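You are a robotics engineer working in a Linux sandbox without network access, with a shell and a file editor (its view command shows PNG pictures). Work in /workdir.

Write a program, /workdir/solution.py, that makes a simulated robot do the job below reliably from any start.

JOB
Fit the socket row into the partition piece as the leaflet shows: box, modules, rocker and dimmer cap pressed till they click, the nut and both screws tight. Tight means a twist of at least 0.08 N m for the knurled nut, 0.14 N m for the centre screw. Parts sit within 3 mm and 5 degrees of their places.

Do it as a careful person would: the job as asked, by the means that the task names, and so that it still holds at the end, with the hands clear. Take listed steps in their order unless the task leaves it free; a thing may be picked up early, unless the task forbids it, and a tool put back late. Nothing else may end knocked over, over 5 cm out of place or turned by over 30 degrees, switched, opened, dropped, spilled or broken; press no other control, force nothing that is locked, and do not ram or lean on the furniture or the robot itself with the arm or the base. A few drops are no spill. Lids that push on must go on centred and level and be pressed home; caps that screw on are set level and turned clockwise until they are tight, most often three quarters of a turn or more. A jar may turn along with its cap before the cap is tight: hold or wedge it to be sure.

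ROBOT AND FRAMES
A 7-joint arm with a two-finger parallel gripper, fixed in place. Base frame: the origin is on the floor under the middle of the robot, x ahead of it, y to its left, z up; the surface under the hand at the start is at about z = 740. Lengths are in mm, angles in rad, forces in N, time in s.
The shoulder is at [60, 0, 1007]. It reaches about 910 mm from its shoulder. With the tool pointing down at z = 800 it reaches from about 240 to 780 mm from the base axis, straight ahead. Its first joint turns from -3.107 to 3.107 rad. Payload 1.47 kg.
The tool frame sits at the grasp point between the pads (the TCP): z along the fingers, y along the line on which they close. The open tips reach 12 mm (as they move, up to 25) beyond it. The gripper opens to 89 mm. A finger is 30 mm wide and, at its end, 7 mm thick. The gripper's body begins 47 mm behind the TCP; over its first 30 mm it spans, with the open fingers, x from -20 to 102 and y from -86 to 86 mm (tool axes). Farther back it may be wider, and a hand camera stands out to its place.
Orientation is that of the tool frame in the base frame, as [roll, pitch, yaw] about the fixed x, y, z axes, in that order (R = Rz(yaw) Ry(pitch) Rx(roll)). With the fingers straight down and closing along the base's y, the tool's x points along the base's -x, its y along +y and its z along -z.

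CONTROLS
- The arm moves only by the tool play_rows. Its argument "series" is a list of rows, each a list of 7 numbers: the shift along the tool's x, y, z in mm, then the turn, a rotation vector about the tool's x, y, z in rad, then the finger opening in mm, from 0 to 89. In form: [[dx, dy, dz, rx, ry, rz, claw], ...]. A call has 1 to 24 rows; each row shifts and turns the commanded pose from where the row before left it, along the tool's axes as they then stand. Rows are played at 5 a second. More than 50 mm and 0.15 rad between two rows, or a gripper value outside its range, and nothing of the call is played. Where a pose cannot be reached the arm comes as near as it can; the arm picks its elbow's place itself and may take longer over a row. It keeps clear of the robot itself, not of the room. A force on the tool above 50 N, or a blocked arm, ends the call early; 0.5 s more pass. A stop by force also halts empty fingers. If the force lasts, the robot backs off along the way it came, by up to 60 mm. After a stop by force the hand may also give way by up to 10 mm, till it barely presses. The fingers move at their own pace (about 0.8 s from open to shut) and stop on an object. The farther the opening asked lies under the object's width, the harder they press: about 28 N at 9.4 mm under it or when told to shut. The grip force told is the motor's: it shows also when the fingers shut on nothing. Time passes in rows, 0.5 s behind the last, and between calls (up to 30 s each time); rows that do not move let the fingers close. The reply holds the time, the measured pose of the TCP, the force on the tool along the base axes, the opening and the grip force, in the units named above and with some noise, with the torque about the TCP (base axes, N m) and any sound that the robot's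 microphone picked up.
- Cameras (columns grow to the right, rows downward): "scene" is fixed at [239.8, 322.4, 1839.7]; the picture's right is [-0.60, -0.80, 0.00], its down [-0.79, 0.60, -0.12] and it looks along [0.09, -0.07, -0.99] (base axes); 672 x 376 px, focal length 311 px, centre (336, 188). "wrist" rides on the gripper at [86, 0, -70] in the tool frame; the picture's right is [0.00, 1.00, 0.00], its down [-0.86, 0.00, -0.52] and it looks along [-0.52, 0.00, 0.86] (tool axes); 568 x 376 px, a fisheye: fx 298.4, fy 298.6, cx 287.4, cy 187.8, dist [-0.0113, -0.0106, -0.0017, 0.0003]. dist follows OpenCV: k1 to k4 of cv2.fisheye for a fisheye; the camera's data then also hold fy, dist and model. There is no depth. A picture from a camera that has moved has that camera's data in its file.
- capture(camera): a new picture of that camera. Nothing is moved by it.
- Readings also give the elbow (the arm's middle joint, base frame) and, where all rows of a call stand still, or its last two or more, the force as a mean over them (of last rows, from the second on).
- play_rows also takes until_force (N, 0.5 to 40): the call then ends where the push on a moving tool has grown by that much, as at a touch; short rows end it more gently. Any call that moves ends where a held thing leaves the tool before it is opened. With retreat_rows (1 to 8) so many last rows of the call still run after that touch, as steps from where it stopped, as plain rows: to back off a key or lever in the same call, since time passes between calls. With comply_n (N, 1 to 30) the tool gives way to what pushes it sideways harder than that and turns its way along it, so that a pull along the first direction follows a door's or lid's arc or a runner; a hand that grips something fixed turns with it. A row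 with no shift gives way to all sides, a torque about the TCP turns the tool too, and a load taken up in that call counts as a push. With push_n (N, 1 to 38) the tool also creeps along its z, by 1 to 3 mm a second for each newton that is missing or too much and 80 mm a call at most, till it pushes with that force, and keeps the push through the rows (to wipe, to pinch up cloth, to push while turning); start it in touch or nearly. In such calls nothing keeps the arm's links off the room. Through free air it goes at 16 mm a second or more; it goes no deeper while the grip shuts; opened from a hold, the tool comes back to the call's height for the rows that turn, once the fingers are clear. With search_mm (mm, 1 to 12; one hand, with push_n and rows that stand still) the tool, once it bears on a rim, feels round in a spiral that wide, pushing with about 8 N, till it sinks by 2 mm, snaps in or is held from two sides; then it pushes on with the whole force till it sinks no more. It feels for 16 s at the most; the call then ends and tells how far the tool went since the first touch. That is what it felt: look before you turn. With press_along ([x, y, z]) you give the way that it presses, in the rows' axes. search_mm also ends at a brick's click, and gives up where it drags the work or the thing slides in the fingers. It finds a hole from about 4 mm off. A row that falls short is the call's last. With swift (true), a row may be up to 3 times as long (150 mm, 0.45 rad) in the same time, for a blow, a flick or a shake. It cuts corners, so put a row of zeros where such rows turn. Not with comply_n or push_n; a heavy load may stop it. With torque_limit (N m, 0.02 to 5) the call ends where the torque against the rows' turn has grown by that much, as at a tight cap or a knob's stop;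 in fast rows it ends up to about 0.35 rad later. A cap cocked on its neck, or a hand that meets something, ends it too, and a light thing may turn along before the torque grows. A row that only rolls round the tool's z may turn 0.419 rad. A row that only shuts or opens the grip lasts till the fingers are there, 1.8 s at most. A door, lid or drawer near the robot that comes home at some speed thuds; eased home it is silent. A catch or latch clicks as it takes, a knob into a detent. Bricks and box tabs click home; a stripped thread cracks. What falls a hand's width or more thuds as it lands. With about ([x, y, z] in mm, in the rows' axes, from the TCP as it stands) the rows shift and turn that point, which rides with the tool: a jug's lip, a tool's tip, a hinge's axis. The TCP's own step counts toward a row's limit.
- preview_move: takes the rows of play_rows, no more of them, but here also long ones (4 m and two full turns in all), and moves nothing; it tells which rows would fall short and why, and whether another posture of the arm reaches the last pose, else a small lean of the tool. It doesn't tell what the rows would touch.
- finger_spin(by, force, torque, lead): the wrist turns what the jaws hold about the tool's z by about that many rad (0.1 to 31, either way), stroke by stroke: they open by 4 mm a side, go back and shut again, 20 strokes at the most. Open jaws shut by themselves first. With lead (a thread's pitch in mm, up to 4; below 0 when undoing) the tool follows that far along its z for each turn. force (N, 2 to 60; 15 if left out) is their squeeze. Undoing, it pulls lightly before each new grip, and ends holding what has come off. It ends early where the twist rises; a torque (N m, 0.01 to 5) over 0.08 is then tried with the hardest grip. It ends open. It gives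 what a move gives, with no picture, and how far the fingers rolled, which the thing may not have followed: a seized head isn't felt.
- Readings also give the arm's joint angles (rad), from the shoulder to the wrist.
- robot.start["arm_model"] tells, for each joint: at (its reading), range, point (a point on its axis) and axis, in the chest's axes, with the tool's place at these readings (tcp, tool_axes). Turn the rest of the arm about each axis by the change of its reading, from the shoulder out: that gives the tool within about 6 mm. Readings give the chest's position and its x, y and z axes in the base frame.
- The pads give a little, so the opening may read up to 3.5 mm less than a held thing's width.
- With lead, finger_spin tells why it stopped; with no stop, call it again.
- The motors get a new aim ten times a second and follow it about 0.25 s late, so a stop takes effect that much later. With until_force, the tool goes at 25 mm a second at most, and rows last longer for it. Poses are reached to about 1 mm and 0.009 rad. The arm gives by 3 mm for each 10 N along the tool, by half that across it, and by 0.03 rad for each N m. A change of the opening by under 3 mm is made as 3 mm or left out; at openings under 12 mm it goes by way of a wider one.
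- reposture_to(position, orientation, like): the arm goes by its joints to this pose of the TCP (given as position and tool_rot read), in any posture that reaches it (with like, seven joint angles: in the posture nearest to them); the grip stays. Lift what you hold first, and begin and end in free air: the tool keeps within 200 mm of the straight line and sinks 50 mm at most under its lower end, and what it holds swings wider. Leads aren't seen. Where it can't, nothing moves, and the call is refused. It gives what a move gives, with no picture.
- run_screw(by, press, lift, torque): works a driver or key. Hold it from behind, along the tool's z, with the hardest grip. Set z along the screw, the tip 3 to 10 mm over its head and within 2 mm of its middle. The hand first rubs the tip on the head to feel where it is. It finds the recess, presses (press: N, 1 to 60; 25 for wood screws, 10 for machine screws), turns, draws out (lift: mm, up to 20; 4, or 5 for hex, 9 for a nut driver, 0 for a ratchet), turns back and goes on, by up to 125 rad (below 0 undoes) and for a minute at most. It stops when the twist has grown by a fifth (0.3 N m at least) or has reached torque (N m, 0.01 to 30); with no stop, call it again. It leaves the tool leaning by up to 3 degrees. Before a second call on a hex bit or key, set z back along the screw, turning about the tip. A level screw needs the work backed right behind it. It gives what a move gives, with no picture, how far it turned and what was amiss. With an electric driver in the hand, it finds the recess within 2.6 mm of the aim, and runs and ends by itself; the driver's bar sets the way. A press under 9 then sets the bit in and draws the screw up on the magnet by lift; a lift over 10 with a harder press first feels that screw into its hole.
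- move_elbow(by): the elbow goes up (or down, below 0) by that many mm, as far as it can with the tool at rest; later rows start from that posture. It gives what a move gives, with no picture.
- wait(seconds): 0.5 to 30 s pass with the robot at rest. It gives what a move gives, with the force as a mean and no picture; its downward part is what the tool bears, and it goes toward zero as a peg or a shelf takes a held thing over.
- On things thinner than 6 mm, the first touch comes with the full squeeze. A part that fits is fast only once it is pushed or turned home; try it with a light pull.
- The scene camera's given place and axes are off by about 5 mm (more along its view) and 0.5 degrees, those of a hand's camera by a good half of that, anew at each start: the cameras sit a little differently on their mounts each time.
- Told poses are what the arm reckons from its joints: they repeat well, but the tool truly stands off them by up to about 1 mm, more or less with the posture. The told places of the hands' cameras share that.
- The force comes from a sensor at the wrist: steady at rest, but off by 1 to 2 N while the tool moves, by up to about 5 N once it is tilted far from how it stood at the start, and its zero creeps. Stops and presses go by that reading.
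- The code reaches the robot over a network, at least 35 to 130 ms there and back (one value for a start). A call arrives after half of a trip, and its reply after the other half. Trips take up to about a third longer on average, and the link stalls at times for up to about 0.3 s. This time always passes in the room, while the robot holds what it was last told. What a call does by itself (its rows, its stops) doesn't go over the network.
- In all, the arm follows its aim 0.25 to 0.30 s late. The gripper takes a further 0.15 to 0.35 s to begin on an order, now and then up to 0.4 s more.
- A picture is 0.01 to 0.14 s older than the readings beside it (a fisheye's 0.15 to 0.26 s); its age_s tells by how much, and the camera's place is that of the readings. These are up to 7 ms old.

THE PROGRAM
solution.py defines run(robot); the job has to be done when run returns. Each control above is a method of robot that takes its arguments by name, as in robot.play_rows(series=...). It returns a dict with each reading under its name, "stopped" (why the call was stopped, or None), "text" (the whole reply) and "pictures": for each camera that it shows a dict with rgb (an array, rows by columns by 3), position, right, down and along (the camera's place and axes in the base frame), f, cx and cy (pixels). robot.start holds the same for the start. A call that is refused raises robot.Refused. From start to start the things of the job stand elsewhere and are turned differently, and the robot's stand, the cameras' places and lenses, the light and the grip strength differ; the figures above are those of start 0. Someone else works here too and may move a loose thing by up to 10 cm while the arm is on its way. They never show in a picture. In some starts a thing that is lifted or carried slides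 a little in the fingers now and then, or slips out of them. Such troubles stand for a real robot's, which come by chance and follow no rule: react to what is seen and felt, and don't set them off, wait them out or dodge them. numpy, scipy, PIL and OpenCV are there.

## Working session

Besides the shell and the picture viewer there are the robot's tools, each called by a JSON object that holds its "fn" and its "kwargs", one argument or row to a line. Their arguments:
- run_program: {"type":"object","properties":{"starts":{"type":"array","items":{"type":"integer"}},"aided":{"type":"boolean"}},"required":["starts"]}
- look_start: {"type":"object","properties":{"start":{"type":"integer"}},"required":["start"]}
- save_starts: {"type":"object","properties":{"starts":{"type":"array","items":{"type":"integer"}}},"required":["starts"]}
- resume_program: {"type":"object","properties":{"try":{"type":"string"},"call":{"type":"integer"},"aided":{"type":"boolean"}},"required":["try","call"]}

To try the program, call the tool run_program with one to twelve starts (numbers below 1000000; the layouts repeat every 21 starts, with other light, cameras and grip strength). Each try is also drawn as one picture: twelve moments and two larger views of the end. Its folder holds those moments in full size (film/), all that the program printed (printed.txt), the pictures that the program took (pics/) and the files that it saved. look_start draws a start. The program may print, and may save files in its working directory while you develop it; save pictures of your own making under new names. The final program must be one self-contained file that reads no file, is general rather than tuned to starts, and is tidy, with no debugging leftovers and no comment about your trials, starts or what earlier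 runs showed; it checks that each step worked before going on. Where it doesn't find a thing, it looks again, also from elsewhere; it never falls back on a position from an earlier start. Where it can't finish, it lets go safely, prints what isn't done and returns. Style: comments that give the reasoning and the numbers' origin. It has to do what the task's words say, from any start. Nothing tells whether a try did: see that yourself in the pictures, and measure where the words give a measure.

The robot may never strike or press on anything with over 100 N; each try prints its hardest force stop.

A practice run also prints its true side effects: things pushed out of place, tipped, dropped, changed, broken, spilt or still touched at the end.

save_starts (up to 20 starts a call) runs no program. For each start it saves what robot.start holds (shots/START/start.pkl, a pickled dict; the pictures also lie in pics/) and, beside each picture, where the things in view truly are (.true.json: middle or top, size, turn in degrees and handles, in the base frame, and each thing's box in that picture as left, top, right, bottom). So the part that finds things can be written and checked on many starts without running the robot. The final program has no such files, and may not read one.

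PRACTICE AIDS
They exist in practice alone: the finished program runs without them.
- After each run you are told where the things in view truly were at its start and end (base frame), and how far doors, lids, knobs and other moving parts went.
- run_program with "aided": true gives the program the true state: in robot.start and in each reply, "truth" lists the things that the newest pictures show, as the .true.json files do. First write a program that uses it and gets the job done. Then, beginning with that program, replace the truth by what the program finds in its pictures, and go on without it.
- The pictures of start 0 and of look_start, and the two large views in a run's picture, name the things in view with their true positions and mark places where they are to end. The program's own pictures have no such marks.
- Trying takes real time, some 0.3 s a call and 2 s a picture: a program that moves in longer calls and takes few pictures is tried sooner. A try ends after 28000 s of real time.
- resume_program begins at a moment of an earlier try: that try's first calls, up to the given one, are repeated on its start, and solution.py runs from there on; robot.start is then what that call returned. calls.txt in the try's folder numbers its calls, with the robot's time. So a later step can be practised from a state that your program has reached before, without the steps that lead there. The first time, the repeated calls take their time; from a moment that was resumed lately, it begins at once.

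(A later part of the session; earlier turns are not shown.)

```bash
cd /workdir; f=runs/050_start59/trace.txt; grep -a -E "^(rubbed|landed|grip|touched)" $f | sed -E 's/([0-9]\.[0-9])[0-9]+/\1/g; s/ +/ /g; s/rubbed [0-9]//; s/\[ /[/g' | tr '\n' ' ' | sed 's/landed/\nL/g; s/grip/\ngrip/g' | awk '/^grip rocker/{p=1} p' | cut -c1-220 | head -24; n=$(grep -a -n -m1 "^rocker off" $f | cut -d: -f1); sed -n "$((n-26)),${n}p" $f | grep -a -v "fit " | sed -E 's/([0-9]\.[0-9][0-9])[0-9]+/\1/g; s/ +/ /g; s/j3 \S+//; s/ t [0-9.]+//' | cut -c1-150
```

```text
grip rocker heading 0.0 lean 35.9 opening 71.0 tool [-0.1 0. 27.2] 55.0 False cost 16.2 
grip rocker heading 90.0 lean 0.0 opening 71.0 tool [-0. 0. 22.6] 55.0 True cost 0.0 
L 4.9 [35.5 0.0 74.9] 
L 5.0 [35.3 0.3 75.0]  -0.5 [-1. -0.1 6.5]  2.2 [0.3 2.2 0.7] 
L 1.7 [35.4 0.2 71.7] 
L 5.2 [36.4 -1.1 75.2]  0.1 [0.9 -0.7 3.9]  -0.8 [-0.1 0.9 5.1]  -0.5 [-1.3 -0.6 6. ]  0.5 [0.6 2.8 2.8]  -1.1 [-1.8 0.6 8.7]  0.5 [-4.5 2.1 5.5] 
L 5.4 [34.8 -1.3 75.4]  0.3 [-0.8 -1. 5.3]  -0.6 [-0.5 0.9 6.2]  -0.0 [-1.8 -0.2 6.5]  2.3 [2.1 3.6 0.6] 
L 2.0 [34.9 0.2 72.0] 
L 5.7 [36.1 0.8 75.7]  0.0 [-1.8 0. 6.7]  -0.2 [-2.3 0. 7.1]  -0.0 [-1.8 -0.7 6.5]  1.0 [-1.3 1. 4.5]  3.3 [-1.2 2.4 1.7] 
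L 1.9 [34.9 0.3 71.9] 
L 5.6 [34.9 -2.1 75.6]  0.3 [-0.9 -0.7 4.8]  -0.5 [0.3 0.5 5.9]  -0.0 [-2.3 0.6 6.4]  -0.0 [-1.7 -0.6 6.8]  -0.6 [-1.9 0. 8. ]  0.6 [-3.1 1.9 5.7] 
L 5.4 [36.7 -0. 75.4]  0.1 [-1.6 -0.8 6. ]  -0.6 [-2. -0.1 6.8]  -0.1 [-1. -0.1 4.9]  -0.2 [-1.7 0.3 5.6]  2.4 [-0.8 3.8 1.1] 
L 2.2 [35.4 0.8 72.2] 
L 5.6 [35.0 -0.4 75.6]  2.0 [-0.3 2.2 0.8] 
L 2.1 [34.5 1.0 72.1] 
L 5.6 [36.5 -0.3 75.6]  0.2 [-0.3 -1. 5.4]  -0.7 [-1.3 1.2 6.3]  -0.2 [-1.1 -0.1 6. ]  0.8 [0.3 2. 4.6]  -1.0 [-1.6 0.9 7.7]  0.1 [-1.9 0.3 6.4] 
L 5.6 [35.9 -1.3 75.6]  0.1 [-1.2 0.3 4.5]  -0.6 [-1.6 1.6 7.2]  -0.1 [-1. 0.4 5.9]  0.7 [-0.3 2.6 4. ]  -0.6 [-2.2 0.2 7.7]  0.2 [-0.5 0.6 4.7] 
grip dimmer cover heading 90.0 lean 0.0 opening 71.0 tool [-0. 0. 22.6] 55.0 True cost 0.0 
L 5.4 [106.2 0.0 75.5 ] 
L 4.9 [107.4 -0.1 74.9]  -0.4 [-2.3 0.5 5.2]  -0.6 [-1.9 0.7 6. ]  -1.1 [-3.5 1.4 6.3]  0.3 [-4.2 1. 5.8]  -0.8 [-3.5 1.7 7.1]  -0.9 [-5.5 -0.1 7.2] 
L 1.6 [106.1 -0.1 71.6] 
L 5.0 [106.8 0.6 75.0]  2.5 [-0.1 0.2 0.5] 
L 1.4 [106.7 0.4 71.4] 
L 5.2 [106.2 0.8 75.3]  2.6 [-0.8 -0.4 0.8] 
 #687 rows8 [452.8, 315.5, 844.2] F [-1.2, 0.3, 4.5] w 54.9 27.9  
rubbed 0 0.14 [-1.2 0.3 4.5]
 #688 rows8 [451.9, 315.3, 844.9] F [-1.6, 1.6, 7.2] w 54.9 27.7  
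rubbed 1 -0.66 [-1.6 1.6 7.2]
 #689 rows8 [453.6, 315.6, 844.5] F [-1.0, 0.4, 5.9] w 54.9 27.5  
rubbed 2 -0.18 [-1. 0.4 5.9]
 #690 rows8 [452.5, 316.1, 843.6] F [-0.3, 2.6, 4.0] w 54.9 27.5  
rubbed 3 0.71 [-0.3 2.6 4. ]
 #691 rows8 [452.7, 313.9, 844.9] F [-2.2, 0.2, 7.7] w 54.9 27.7  
rubbed 4 -0.65 [-2.2 0.2 7.7]
 #692 rows8 [453.6, 315.2, 844.1] F [-0.5, 0.6, 4.7] w 54.9 27.8  
rubbed 5 0.23 [-0.5 0.6 4.7]
 #693 rows2 [453.7, 315.2, 844.1] F [0.6, 0.2, 1.8] w 54.9 28.1  
 #694 rows3 [454.1, 315.7, 844.1] F [-2.5, -1.7, 9.9] w 54.9 28.0  
 #695 rows3 [454.7, 316.2, 844.1] F [-2.9, -1.7, 17.1] w 54.9 27.8  
 #696 rows3 [454.9, 316.2, 843.9] F [-5.0, -4.5, 25.4] w 54.9 27.9  
 #697 rows3 [455.2, 316.3, 843.3] F [-5.0, -4.3, 30.5] w 54.9 27.9  
 #698 rows3 [455.4, 316.5, 841.3] F [-5.7, -3.5, 34.9] w 54.9 27.3  
 #699 rows3 [455.5, 316.7, 840.9] F [-5.6, -4.9, 42.3] w 54.9 28.0  
 #700 rows2 [455.4, 316.9, 837.5] F [-0.6, -0.7, 2.7] w 54.9 27.7  stops so far: 1, the hardest at 58 N | stopped in row 2: the force on the tool pass
 #701 rows3 [455.4, 316.9, 836.7] F [0.0, -0.1, 1.0] w 64.0 0.1  | stops so far: 1, the hardest at 58 N
 #702 rows3 [453.9, 315.5, 927.0] F [0.1, 0.1, 1.0] w 64.0 0.0  stops so far: 1, the hardest at 58 N
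 #703 rows3 [453.8, 315.4, 927.1] F [0.2, 0.1, 1.1] w 88.9 0.0  | stops so far: 1, the hardest at 58 N
 #704 rows1 [453.8, 315.4, 927.1] F [0.2, 0.0, 1.0] w 88.9 0.0  | stops so far: 1, the hardest at 58 N
 #705 capture 44 None
rocker off its place [ 0.31 -0.16 0.16] [-0.25 0.07 -0.03] 0.81
```

```bash
cd /workdir && ls && cat build.sh && wc -l src/*.py
```

```text
build.sh
dev
mont.py
pics
runs
shots
solution.py
src
src_045
src_047
src_049
start0
tr.sh
truth.py
v
#!/bin/bash
# build.sh main.py : development build with tracing
cd /workdir; cat src/[a-y]_*.py dev/trace.py dev/aid.py "$@" > solution.py
   276 src/a_arm.py
   263 src/b_shapes.py
   184 src/c_vision.py
    56 src/d_screw.py
   195 src/d_survey.py
   347 src/e_bench.py
   293 src/f_hand.py
   207 src/g_take.py
   369 src/h_job.py
    11 src/z_run.py
  2201 total
```

```bash
cd /workdir && cat src/h_job.py
```

```text
# ---------------------------------------------------------------- the job

class Seat:
    """Where a part ends: place in the row and height of its foot over the bench. Coming down it
    can first touch at entry over that; under inside it is past every rim and can be pressed."""

    def __init__(self, x, z, entry, inside, clicks=False):
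        self.pose, self.entry, self.inside, self.clicks = pose((x, 0, z)), entry, inside, clicks


SEATS = {
    "box": Seat(0, 18, 47, 12, True),
    "power module": Seat(PLACES[0], 38, 30, 2.6, True), "data module": Seat(PLACES[1], 38, 30, 2.6, True),
    "switch module": Seat(PLACES[2], 38, 30, 2.6, True), "dimmer module": Seat(PLACES[3], 38, 30, 2.6, True),
    "frame": Seat(0, 63, 37, 1.7),
    "socket cover": Seat(PLACES[0], 70, 8, 2), "data cover": Seat(PLACES[1], 70, 8, 2),
    "rocker": Seat(PLACES[2], 70, 10, 2.5, True), "dimmer cover": Seat(PLACES[3], 70, 30, 3.4),
    "nut": Seat(PLACES[3], 79, 21, 12), "cap": Seat(PLACES[3], 80, 20, 10, True)}

RUBS, WOB = 6, 0.7
FLOOR = 70 + COVER_FLOOR          # where a screw enters its cover, over the bench
STANDING = FLOOR + 7.6            # the top of a screw that stands on its thread


class Job(Hand):

    def __init__(self, robot):
        super().__init__(robot)
        self.rest = 0.                       # the upward force told in free air, just over a seat
        self.tight = set()

    def where(self):
        """The held part's pose in the partition's frame."""
        return inv(self.at["partition"]) @ self.arm.pose @ self.in_hand

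    def ease(self, T, *rises):
        """A pose of the tool is the easier, the more room the arm has and the farther its joints are from their ends."""
        if not self.reachable(T, *rises):
            return -np.inf
        q = self.chain.solve(T)
        return min(0, clearance(self.links(q), self.solids()) - 10) - abs(q[6]) - abs(q[3] - 1.8)

    def easiest(self, targets, *rises):
        """Of poses for the held part in the partition's frame."""
        return max(targets, key=lambda target: self.ease(self.at["partition"] @ target @ inv(self.in_hand), *rises))

    def line_up(self, target, rise):
        """Hover over a target and give the held part's pose for it. Part and partition are
        measured in one picture, so the errors of arm and camera drop out."""
        partition = self.at["partition"]
        self.travel(raised(partition @ target @ inv(self.in_hand), rise))
        view = self.snap()
        if not self.still_held(view):
            raise Trouble(f"the {self.held} has shifted in the fingers")
        fit = Fit(SHAPES["partition"], partition, [view], np.array([1, 1, 0.05, 0.001, 0.001, 0.005]), 4.,
                  self.blockers(view, "partition"))
        return (fit.pose if fit.good() else partition) @ target

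    def lower(self, T, entry, inside):
        """Bring the tool down toward T, rubbing round wherever the part lands on a rim."""
        arm = self.arm
        arm.line(raised(T, entry + 4), until_force=8)
        self.rest = arm.force[2]
        for _ in range(4):
            arm.line(raised(T, -3), step=2, until_force=5)
            say('landed', arm.pose[2, 3] - T[2, 3], self.where()[:3, 3])
            if arm.pose[2, 3] < T[2, 3] + inside:
                return True
            if not self.rub(pose(arm.aim[:3, 3], turn_of(T))):
                break
            T = pose((*(arm.aim - T)[:2, 3], 0)) @ T
        return False

    def rub(self, start):
        """Rub a part over a rim with about 4 N till it sinks in. It goes round in widening circles
        and wobbles, so that a corner dips into the opening, is caught there and guides the rest."""
        arm, shape, top = self.arm, shape_of(self.held), (self.arm.pose @ self.in_hand)[2, 3]
        foot = start @ self.in_hand
        rims = np.array([shape.width, shape.length, shape.length]).clip(55) / 2
        for turn in range(RUBS):
            rows = []
            for angle in 2 * np.pi * (turn + np.arange(1, 9) / 8):
                radius, low = 0.3 + 0.05 * angle, 0.37 * angle
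                wobble = WOB * np.array([-np.sin(low), np.cos(low), 0.5 * np.sin(1.7 * angle)]) / rims
                rows.append(foot @ pose((radius * np.cos(angle), radius * np.sin(angle), -2.5), wobble) @ inv(self.in_hand))
            arm.play(rows)
            sunk = top - (arm.pose @ self.in_hand)[2, 3]
            say('rubbed', turn, sunk, arm.force)
            if sunk > 1.2:
                break
        arm.line(pose(arm.pose[:3, 3] + 0.1 * arm.force * (1, 1, 0), turn_of(start)), still=1)
        return sunk > 1.2

    def raise_grip(self, name, place):
        """Fingers that reach down to a cover's foot keep it out of the frame. Turned by 10
        degrees it rests on the frame by its corners, and there it is gripped anew, higher up."""
        arm = self.arm
        rise = HIGH_GRIP[name] - apply(inv(self.in_hand), (0, 0, tip(arm.width)))[2]
        if rise < 1:
            return
        if not self.lower(place @ flat(0, 0, 0, 10 * DEG) @ inv(self.in_hand), SEATS[name].entry, FRAME_TOP - LEDGE + 2):
            raise Trouble(f"the {name} does not come down on the frame")
        lying = arm.pose @ self.in_hand
        arm.grip(arm.width + 8)
        arm.lift(rise)
        arm.grip(0)
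        self.in_hand = inv(arm.pose) @ lying
        arm.lift(5)
        arm.line(raised(place @ inv(self.in_hand), FRAME_TOP - LEDGE + 5))
        self.still_held(self.snap())

    def drop_in(self, name, place):
        """Fingers round a module's plate get no deeper than the board; it falls the last 12 mm
        between the box's walls."""
        arm, T = self.arm, place @ inv(self.in_hand)
        arm.line(raised(T, 40), until_force=8)
        self.rest = arm.force[2]
        depth = max(1.5, self.level + BOARD + 1 - lowest(T @ fingers(arm.width)))
        arm.line(raised(T, depth), step=3, until_force=5, still=1)
        say('landed', arm.pose[2, 3] - T[2, 3], self.where()[:3, 3])
        self.let_go(2)
        self.at[name] = place

    def dropped_in(self, name, place):
        """Whether a part that slipped over its seat lies in it. An empty seat may show much the
        same outline, so the colour has to agree too."""
        arm, shape = self.arm, shape_of(name)
        if name not in self.last or name == "nut" or norm((self.last[name] - place)[:2, 3]) > 50:
            return False
        hovers = [raised(place @ flat(0, 0, 0, heading * DEG) @ DOWN, shape.height + HOVER) for heading in ALONG]
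        arm.grip(89)
        self.travel(max(hovers, key=self.ease))
        view = self.snap().meter(self.at["partition"])
        fit = Fit(shape, place, [view], SEATED, 3., self.solids())
        say('dropped in?', fit.share, Survey([view], place, (9, 9)).off_colour(shape, place))
        return fit.good(0.8) and Survey([view], place, (9, 9)).off_colour(shape, place) < 0.6

    def set_in(self, name):
        """Fetch a part and lower it into its seat. Gives the pose that it is to have."""
        seat = SEATS[name]
        if self.dropped_in(name, self.at["partition"] @ seat.pose):
            del self.last[name]
            return self.at["partition"] @ seat.pose
        self.fetch(name)
        turns = range(0, 360, 15 if name in ("nut", "cap") else 180)
        target = self.easiest([seat.pose @ flat(0, 0, 0, turn * DEG) for turn in turns], -3, seat.entry + 45)
        for _ in range(3):
            place = self.line_up(target, seat.entry + 45)
            if "module" in name and self.gripped > BLOCK + 10:
                self.drop_in(name, place)
                return place
            if name in HIGH_GRIP:
                self.raise_grip(name, place)
            T = place @ inv(self.in_hand)
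            if self.lower(T, min(seat.entry, self.arm.pose[2, 3] - T[2, 3] - 4), seat.inside) and self.still_held(self.snap()):
                off = (self.arm.pose @ self.in_hand - place)[:3, 3]
                if off[2] < seat.inside + 0.5 and norm(off[:2]) < 3.5:
                    return place
            self.arm.line(raised(T, seat.entry + 45), step=10)
        raise Trouble(f"the {name} does not go into its place")

    def press_home(self, name):
        """Press on a part's top with the fingertips, unless it stands too high to be in its
        guides. On the dimmer module they stand apart, to both sides of the spindle."""
        arm, opening, part = self.arm, 20 * (name == "dimmer module"), self.at[name]
        top = RIM - 3 if name == "box" else BLOCK_TOP if opening else shape_of(name).height
        T = flat(*part[:2, 3], part[2, 3] + top + tip(opening), yaw_of(arm.aim)) @ DOWN
        arm.line(raised(T, 25), step=10)
        if name == "box":
            # Across the divider, which would else get between the fingers.
            T = T @ flat(0, 0, 0, -np.sign(arm.joints[6]) * np.pi / 2)
            arm.line(raised(T, 25))
        arm.grip(opening)
        self.rest = arm.force[2]
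        arm.line(raised(T, -8), step=2, until_force=5)
        say('touched', arm.pose[2, 3] - T[2, 3])
        if arm.pose[2, 3] < T[2, 3] + SEATS[name].inside + 2:
            arm.press(self.rest)

    def leave(self, name, place):
        """Rise from a fitted part and see that it stays, within the task's 3 mm and 5 degrees."""
        arm = self.arm
        arm.lift(HOVER)
        arm.grip(89)
        view = self.snap()
        fit = Fit(shape_of(name), place, [view], SEATED, 5., self.blockers(view, name))
        off = inv(place) @ fit.pose
        say(name, 'off its place', off[:3, 3], turn_of(off) / DEG, fit.share)
        self.at[name], snapped, arm.heard = fit.pose, arm.snapped, ""
        if not fit.good(0.4):
            self.lose(name)
            raise Trouble(f"the {name} is not seen in its place")
        if norm(off[:3, 3]) > 3 or norm(turn_of(off)) > 5 * DEG:
            raise Trouble(f"the {name} sits askew")
        if SEATS[name].clicks and not snapped:
            raise Trouble(f"the {name} does not click")
        self.at[name] = place
        self.fitted.add(name)

    def fit_part(self, name):
        arm, clicks = self.arm, SEATS[name].clicks
        # After a trouble, a part that has clicked already is left where it is.
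        place = self.at["partition"] @ SEATS[name].pose if arm.snapped and name in self.at else self.set_in(name)
        if self.held:
            if clicks:
                arm.press(self.rest)
            self.let_go(3)
        # It may have been let fall, or have slid in the fingers before it clicked.
        if clicks and not arm.snapped:
            self.at[name] = place
            self.press_home(name)
        self.leave(name, place)

    def fit_nut(self, name):
        arm, place = self.arm, self.set_in(name)
        for count in range(6):
            stopped = arm.call("finger_spin", by=20, force=15, torque=0.14, lead=1.)
            arm.resync()
            say('spun', self.where()[:3, 3])
            if stopped:
                break
            if count == 0:
                # The nut is on its thread now; the open fingers rise so as not to end on the cover.
                arm.opening = arm.width
                arm.lift(2)
        self.let_go(3)
        if not (stopped and "torque asked for" in stopped):
            raise Trouble("the nut does not get tight")
        self.leave(name, place)

    def peck(self, T):
        """Find a screw's hole by straight pecks on a widening spiral. Dragged sideways the
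        screw would tilt in the pads, and a tilted screw jams in its thread."""
        arm, centre, height, through = self.arm, T, 10., False
        arm.line(raised(T, height + 2), until_force=8)
        for count in range(45):
            radius = 0.7 if through else 0.4 * np.sqrt(count)
            aim = pose((radius * np.cos(2.4 * count), radius * np.sin(2.4 * count), 0)) @ centre
            arm.play([raised(arm.aim, 1.5)] * 2 + [raised(aim, height + 1.5)], still=1)
            arm.line(raised(aim, -2), step=1, until_force=3)
            height = arm.pose[2, 3] - T[2, 3]
            say('pecked', height, self.where()[:3, 3], arm.reply["moment"])
            if height < 1.7:
                return
            # Under the cover's 3 mm floor comes the module's hole; the cover slides to meet it.
            if height < 5 and not through:
                centre = pose((*(arm.pose - T)[:2, 3], 0)) @ T
            through = height < 5
        raise Trouble("the screw does not go into its hole")

    def stand_screw(self, name, x):
        """The hand is pitched nearly level so that the screw hangs upright. Pointing along the
        row, the fingers pass over the data cover's blocks and can set it 6 mm deep."""
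        arm = self.arm
        self.fetch(name)
        seat = self.at["partition"] @ pose((x, 0, FLOOR - 6)) @ inv(SCREW_TIP)
        self.travel(raised(seat @ inv(self.in_hand), 55))
        self.peck(seat @ inv(self.in_hand))
        self.let_go(3)
        arm.lift(50)
        head = apply(self.at["partition"], (x, 0, STANDING - 1))
        view = self.look(head, 230)
        # The log of green / blue is about 1 on the brass head and under 0.2 on either cover.
        if view:
            _, green, blue = np.median(view.sample(view.project(head + circle(5.5, 0)[:, :3])[None])[0], 0) + 12
            say('standing', np.log(green / blue))
            if np.log(green / blue) < 0.4:
                self.lose(name)
                raise Trouble(f"the {name} does not stand in its hole")
        self.fitted.add(name)

    def drive_screw(self, x):
        arm = self.arm
        target = self.easiest([flat(x, 0, STANDING - BIT, turn * DEG) for turn in range(0, 360, 30)], -10, 30)
        T = self.line_up(target, 30) @ inv(self.in_hand)
        # A touch on the board in front of the frame tells just how far the tip stands out.
        board = pose(self.at["partition"][:3, :3] @ (0, -57, BOARD - STANDING)) @ T
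        arm.line(raised(board, 30 + STANDING - BOARD))
        arm.line(raised(board, 5), step=5, until_force=4)
        arm.line(raised(board, -8), step=1, until_force=3)
        T = raised(T, arm.pose[2, 3] - board[2, 3])
        say('board touch', arm.pose[2, 3] - board[2, 3])
        arm.lift(15 + STANDING - BOARD)
        arm.line(raised(T, 15))
        for aside in [(0, 0)] + [(r * np.cos(a), r * np.sin(a)) for r in (2, 3.6) for a in np.arange(6) * np.pi / 3 + r]:
            aim = pose((*aside, 0)) @ T
            arm.line(raised(aim, 5), step=5, until_force=4, still=1)
            # The arm's aim is coarse in angle, which counts at the end of the long driver.
            aim = pose((*((aim - arm.pose) @ self.in_hand)[:2, 3], 0)) @ aim
            rest = arm.force[2]
            arm.line(raised(aim, -6), step=1, until_force=3)
            touch = arm.pose[2, 3] - T[2, 3]
            say('bit touch', aside, self.where()[:3, 3], touch)
            # In the recess the tip stands 2.5 mm under the head's top, beside the head over 5 mm.
            if -4.5 < touch < -1.1:
                arm.heard = ""
                for _ in range(5):
                    arm.push(13, 8, rest)
                    if "click" in arm.heard:
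                        break
                twist = arm.reply["moment"][2]
                say('driven', twist, self.where()[:3, 3], 'click' in arm.heard)
                arm.relax(rest)
                self.unwind()
                if twist > 0.25:
                    arm.lift(30, step=3, until_force=8)
                    return
            arm.lift(8, step=3)
        raise Trouble("the bit finds no recess")

    def unwind(self):
        """The clutch leaves the bit wedged in the screw; the hand gives way to the twist."""
        arm = self.arm
        for _ in range(3):
            twist = arm.reply["moment"][2]
            if abs(twist) < 0.1:
                break
            axis = (arm.aim @ self.in_hand)[:3, 3]
            arm.line(pose(axis, (0, 0, 0.09 * twist)) @ pose(-axis) @ arm.aim, still=2)

    def tighten_screws(self):
        self.fetch("driver")
        for name, x in zip(SCREWS, PLACES[1::-1]):
            if name not in self.tight:
                self.drive_screw(x)
                self.tight.add(name)
        self.put_driver_back()

    def clear_opening(self):
        """What lies under the opening would be shut in by the box. One part may be in the way of another."""
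        for name in sorted((*PARTS, *SCREWS), key=lambda name: -shape_of(name).height) * 2:
            if name in self.at and self.in_opening(name):
                self.attempt(lambda: (self.take(name), self.set_down()), tries=2)
        self.account_for("box")
        if any(self.in_opening(name) for name in (*PARTS, *SCREWS) if name in self.at):
            raise Trouble("a part lies under the opening")

    def attempt(self, step, *arguments, tries=4):
        """Try a step till it works. Gives None then, else the last trouble."""
        for _ in range(tries):
            try:
                step(*arguments)
                return None
            except Trouble as error:
                trouble = error
                say('TROUBLE', trouble); print('TROUBLE', trouble); save(self, 'trouble%d' % _N[0])
            for _ in range(3):
                try:
                    self.recover()
                    break
                except Trouble as error:
                    say('TROUBLE in recover', error); print('TROUBLE in recover', error)
            else:
                break
        return trouble

    def steps(self):
        """The leaflet's steps in its order."""
        def fit(*names):
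            return [(f"the {name}", self.fit_nut if name == "nut" else self.fit_part, name) for name in names]

        return [("finding the parts", self.explore), ("clearing the opening", self.clear_opening),
                *fit("box", "power module", "data module", "switch module", "dimmer module", "frame",
                     "socket cover", "data cover"),
                ("the data cover's screw", self.stand_screw, SCREWS[0], PLACES[1]),
                ("the socket cover's screw", self.stand_screw, SCREWS[1], PLACES[0]),
                ("tightening the screws", self.tighten_screws), *fit("rocker", "dimmer cover", "nut", "cap")]
```

```bash
cd /workdir && cat src/a_arm.py && cat dev/t12.py && cat src/z_run.py
```

```text
import heapq
from contextlib import suppress
from copy import copy
from functools import lru_cache
from itertools import islice, product

import cv2
import numpy as np
from scipy.fft import fft2, ifft2
from scipy.optimize import minimize
from scipy.spatial.transform import Rotation

UP = np.array([0., 0., 1.])
DEG = np.pi / 180


class Trouble(Exception):
    """A step did not work; whoever catches it tries again or gives up."""


class Refusal(Trouble):
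    """The robot did not take a call."""


# ---------------------------------------------------------------- poses (4 x 4 matrices, mm)

def pose(p=(0, 0, 0), turn=(0, 0, 0)):
    T = np.eye(4)
    T[:3, :3] = cv2.Rodrigues(np.asarray(turn, float))[0]
    T[:3, 3] = p
    return T


def flat(x, y, z, yaw=0.):
    return pose((x, y, z), (0, 0, yaw))


def inv(T):
    out = np.eye(4)
    out[:3, :3] = T[:3, :3].T
    out[:3, 3] = -T[:3, :3].T @ T[:3, 3]
    return out


def apply(T, points):
    return np.asarray(points, float) @ T[:3, :3].T + T[:3, 3]


def turn_of(T):
    return Rotation.from_matrix(T[:3, :3]).as_rotvec()


def yaw_of(T):
    return np.arctan2(T[1, 0], T[0, 0])


def lean_of(T):
    """Angle between a pose's z and the vertical, up or down."""
    return np.arccos(min(1., abs(T[2, 2])))


def upright(T):
    return T[2, 2] > np.cos(15 * DEG)


def raised(T, dz):
    return pose((0, 0, dz)) @ T


def wrap(angle, period=2 * np.pi):
    return (angle + period / 2) % period - period / 2


def norm(v):
    return float(np.linalg.norm(v))


def between(A, B, share):
    T = A @ pose(turn=turn_of(inv(A) @ B) * share)
    T[:3, 3] = A[:3, 3] + (B[:3, 3] - A[:3, 3]) * share
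    return T


# A level pose times DOWN is the tool pointing down, its camera on the pose's +x side.
DOWN = pose(turn=(np.pi, 0, 0))


def tip(opening):
    """How far the fingertips reach beyond the TCP: they swing on links of 55 mm, which
    stand straight at an opening of 19 mm (measured by touching the bench)."""
    return 25.3 - 55 + np.sqrt(55 ** 2 - (opening / 2 - 9.5) ** 2)


# ---------------------------------------------------------------- the arm

SPRING = 1.85     # N for each mm that the commanded pose lies under a tool that bears on something


class Chain:
    """The arm's kinematics, from the model that the robot tells at the start."""

    def __init__(self, start):
        model = start["arm_model"]
        chest = np.eye(4)
        chest[:3, :3] = np.array(start["chest axes"]).T
        chest[:3, 3] = start["chest position"]
        self.at, self.range = np.array(model["at"]), np.array(model["range"])
        self.points = apply(chest, model["point"])
        self.axes = np.array(model["axis"]) @ chest[:3, :3].T
        self.axes /= np.linalg.norm(self.axes, axis=1)[:, None]
        self.tool = chest @ pose(model["tcp"], Rotation.from_matrix(np.array(model["tool_axes"]).T).as_rotvec())
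        self.shoulder = self.points[0]

    def forward(self, q):
        """The tool's pose, and a point on each joint's axis and that axis."""
        R, t, points, axes = np.eye(3), np.zeros(3), [], []
        for point, axis, angle in zip(self.points, self.axes, q - self.at):
            points.append(R @ point + t)
            axes.append(R @ axis)
            R = R @ cv2.Rodrigues(axis * angle)[0]
            t = points[-1] - R @ point
        T = np.eye(4)
        T[:3, :3], T[:3, 3] = R, t
        return T @ self.tool, np.array(points), np.array(axes)

    def polar(self, T):
        x, y = T[:2, 3] - self.shoulder[:2]
        return np.hypot(x, y), np.arctan2(y, x)

    def solve(self, T, near=None):
        """Joints for a pose with the elbow on top (third joint at 0), or None. Margins are
        kept to the joints' ends and to the stretched arm, where it would follow badly, and the
        elbow is kept from swinging far back, where the camera's mast stands."""
        bearing = self.polar(T)[1]
        heading = np.arctan2(T[0, 1], -T[1, 1])
        q = np.array([bearing, 0.3, 0, 1.6, 0, 1.2, wrap(bearing - heading)] if near is None else near, float)
        q[2] = 0
        free = [0, 1, 3, 4, 5, 6]
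        for _ in range(30):
            now, points, axes = self.forward(q)
            error = np.r_[(T[:3, 3] - now[:3, 3]) / 300, now[:3, :3] @ turn_of(inv(now) @ T)]
            if np.abs(error).max() < 1e-3:
                q[6] = wrap(q[6])
                inside = np.all((q > self.range[:, 0] + 0.12) & (q < self.range[:, 1] - 0.12))
                return q if inside and q[3] > 0.72 and q[1] > -0.75 else None
            J = np.c_[np.cross(axes, now[:3, 3] - points) / 300, axes].T[:, free]
            step = J.T @ np.linalg.solve(J @ J.T + 1e-3 * np.eye(6), error)
            q[free] += step * min(1, 0.5 / np.abs(step).max())
        return None


class Arm:
    """Turns poses into rows. Rows count from the commanded pose, so that one is tracked."""

    def __init__(self, robot):
        self.robot, self.chain = robot, Chain(robot.start)
        self.reply, self.heard = robot.start, ""
        self.slipped = False
        self.aim, self.opening = self.pose, 89.

    @property
    def pose(self):
        return pose(self.reply["position"], Rotation.from_euler("xyz", self.reply["tool_rot"]).as_rotvec())

    @property
    def joints(self):
        return np.array(self.reply["joint angles"])

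    @property
    def width(self):
        return self.reply["width"]

    @property
    def force(self):
        return np.array(self.reply["contact_force"])

    @property
    def snapped(self):
        """A push fit is heard to snap as it takes and to pop if it is pulled out again."""
        return self.heard.rfind("snap") > self.heard.rfind("pop")

    def call(self, control, **arguments):
        try:
            self.reply = getattr(self.robot, control)(**arguments)
        except self.robot.Refused as refusal:
            raise Refusal(f"{control} was refused: {refusal}")
        self.heard += "".join(line for line in self.reply["text"].splitlines() if line.startswith("heard"))
        trace(self, control, arguments)
        # Fingers that press while they stand apart give way, which is told as a slip too.
        if "left the tool" in (self.reply["stopped"] or "") and self.opening == 0:
            self.slipped = True
            raise Trouble("a thing slipped out of the fingers")
        return self.reply["stopped"]

    def resync(self):
        """After a stop the commanded pose is where the tool got to. Its turn is kept unless
        that changed, since the readings' turn is coarser than the tracked one."""
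        turned = norm(turn_of(inv(self.aim) @ self.pose)) > 0.03
        self.aim = self.pose if turned else pose(self.reply["position"], turn_of(self.aim))

    def play(self, poses, still=0, **options):
        """Go through the poses, then stand for some rows. Gives the reason of a stop, if any."""
        poses = list(poses)
        poses += [poses[-1] if poses else self.aim] * still
        for first in range(0, len(poses), 24):
            rows = []
            for T in poses[first:first + 24]:
                # The robot takes a row to 0.1 mm and 0.001 rad, so the aim is tracked that way too.
                step = inv(self.aim) @ T
                shift, turn = step[:3, 3].round(1), turn_of(step).round(3)
                rows.append([float(v) for v in (*shift, *turn, self.opening)])
                self.aim = self.aim @ pose(shift, turn)
            stopped = self.call("play_rows", series=rows, **options)
            astray = norm(self.aim[:3, 3] - self.reply["position"]) > 4.5
            if stopped or (astray and norm(self.force) < 3):
                self.resync()
            if "out of reach" in self.reply["text"] and astray:
                raise Trouble("the arm fell short of a pose")
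            if stopped:
                return stopped
        return None

    def line(self, T, step=40., still=0, **options):
        move = inv(self.aim) @ T
        count = int(max(1, np.ceil(norm(move[:3, 3]) / step), np.ceil(norm(turn_of(move)) / 0.13)))
        return self.play([between(self.aim, T, (i + 1) / count) for i in range(count)], still, **options)

    def lift(self, by, step=40., **options):
        return self.line(raised(self.aim, by), step, **options)

    def shift(self, by, step=40., **options):
        return self.line(pose(by) @ self.aim, step, **options)

    def press(self, rest):
        """Push straight down, in steps, till a push fit snaps. They take up to 45 N, and at 50 N
        the robot stops by itself. The arm would push the tool outward by half as much, so the
        aim is drawn inward and follows the sideways force."""
        bearing = self.chain.polar(self.aim)[1]
        inward = -0.13 * np.array([np.cos(bearing), np.sin(bearing)])
        for _ in range(12):
            push = self.force[2] - rest
            if push > 45.5 or self.snapped:
                break
            depth = min(5, (47 - push) / 2)
            if self.shift((*(inward * depth * (push > 3) + 0.12 * self.force[:2]), -depth), step=3, still=1):
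                break
        # Some push is left on, since a pull of 5 N may undo the fit.
        push = self.force[2] - rest
        if push > 8:
            self.shift((self.reply["position"] - self.aim[:3, 3]) * (1 - 6 / push), step=3, still=1)

    def push(self, force, rows, rest, **options):
        """Let the robot itself keep up a downward push. It does not tell how deep it leaves the
        commanded pose, so that is reckoned from the load."""
        self.play([], still=rows, push_n=force, press_along=[float(v) for v in -self.aim[2, :3]], **options)
        self.aim = pose(self.pose[:3, 3] - (self.force[2] - rest) / SPRING * UP, turn_of(self.aim))

    def relax(self, rest=0.):
        """Take the aim back to where the tool stands, so that it bears on nothing."""
        for _ in range(3):
            if abs(self.force[2] - rest) < 3 and norm(self.force[:2]) < 3:
                break
            self.shift(np.array(self.reply["position"]) - self.aim[:3, 3] + 0.1 * (self.force - rest * UP), step=8, still=1)

    def grip(self, opening):
        self.opening = float(np.clip(opening, 0, 89))
        return self.play([], still=3)

    def swing(self, T, joints):
        """Go to a pose by the joints, which also brings the elbow back on top."""
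        self.call("reposture_to", position=[float(v) for v in T[:3, 3]], like=[float(v) for v in joints],
                  orientation=[float(v) for v in Rotation.from_matrix(T[:3, :3]).as_euler("xyz")])
        self.aim = T
        if self.reply["stopped"]:
            self.resync()
            raise Trouble("the arm was stopped on its way")
# rub test: repeated insertions with deliberate offsets
def trials(b,name,n,rng):
    arm,seat=b.arm,SEATS[name]; b.fetch(name)
    target=b.easiest([seat.pose@flat(0,0,0,t*DEG) for t in (0,180)],-3,seat.entry+45)
    place=b.line_up(target,seat.entry+45); b.raise_grip(name,place); out=[]
    for k in range(n):
        d=rng.uniform(-1,1,3)*(AMP,AMP,0.6)
        T=place@flat(d[0],d[1],0,d[2]*DEG)@inv(b.in_hand)
        arm.line(raised(T,9),step=3); c0=_N[0]
        ok=b.lower(T,5,seat.inside); w=b.where()
        out.append('(%+.1f,%+.1f,%+.1f)%s%d z%.1f F%.0f'%(*d,'' if ok else 'FAIL',_N[0]-c0-2,w[2,3]-70,norm(arm.force[:2])))
        arm.lift(9-(w[2,3]-70),step=2); b.still_held(b.snap())
    print(name,' '.join(out),'in hand',b.in_hand[:3,3])
    T=place@inv(b.in_hand); arm.line(raised(T,9),step=3); b.lower(T,5,seat.inside)
    if seat.clicks: arm.press(b.rest)
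    b.let_go(3); b.leave(name,place)
def run(robot):
  try:
    b=restore(Job,robot,RUN,'the frame'); rng=np.random.default_rng(1); b.outline=None
    for name in ('socket cover','data cover','rocker','dimmer cover'):
        try: trials(b,name,8,rng)
        except Trouble as e: print(name,e); b.recover()
  finally: dump()


def run(robot):
    job = Job(robot)
    steps = job.steps()
    for index, (_, *step) in enumerate(steps):
        trouble = job.attempt(*step)
        if trouble:
            print(f"Stopped: {trouble}. Not done: {', '.join(what for what, *_ in steps[index:])}.")
            return
    print("The socket row is fitted.")
```

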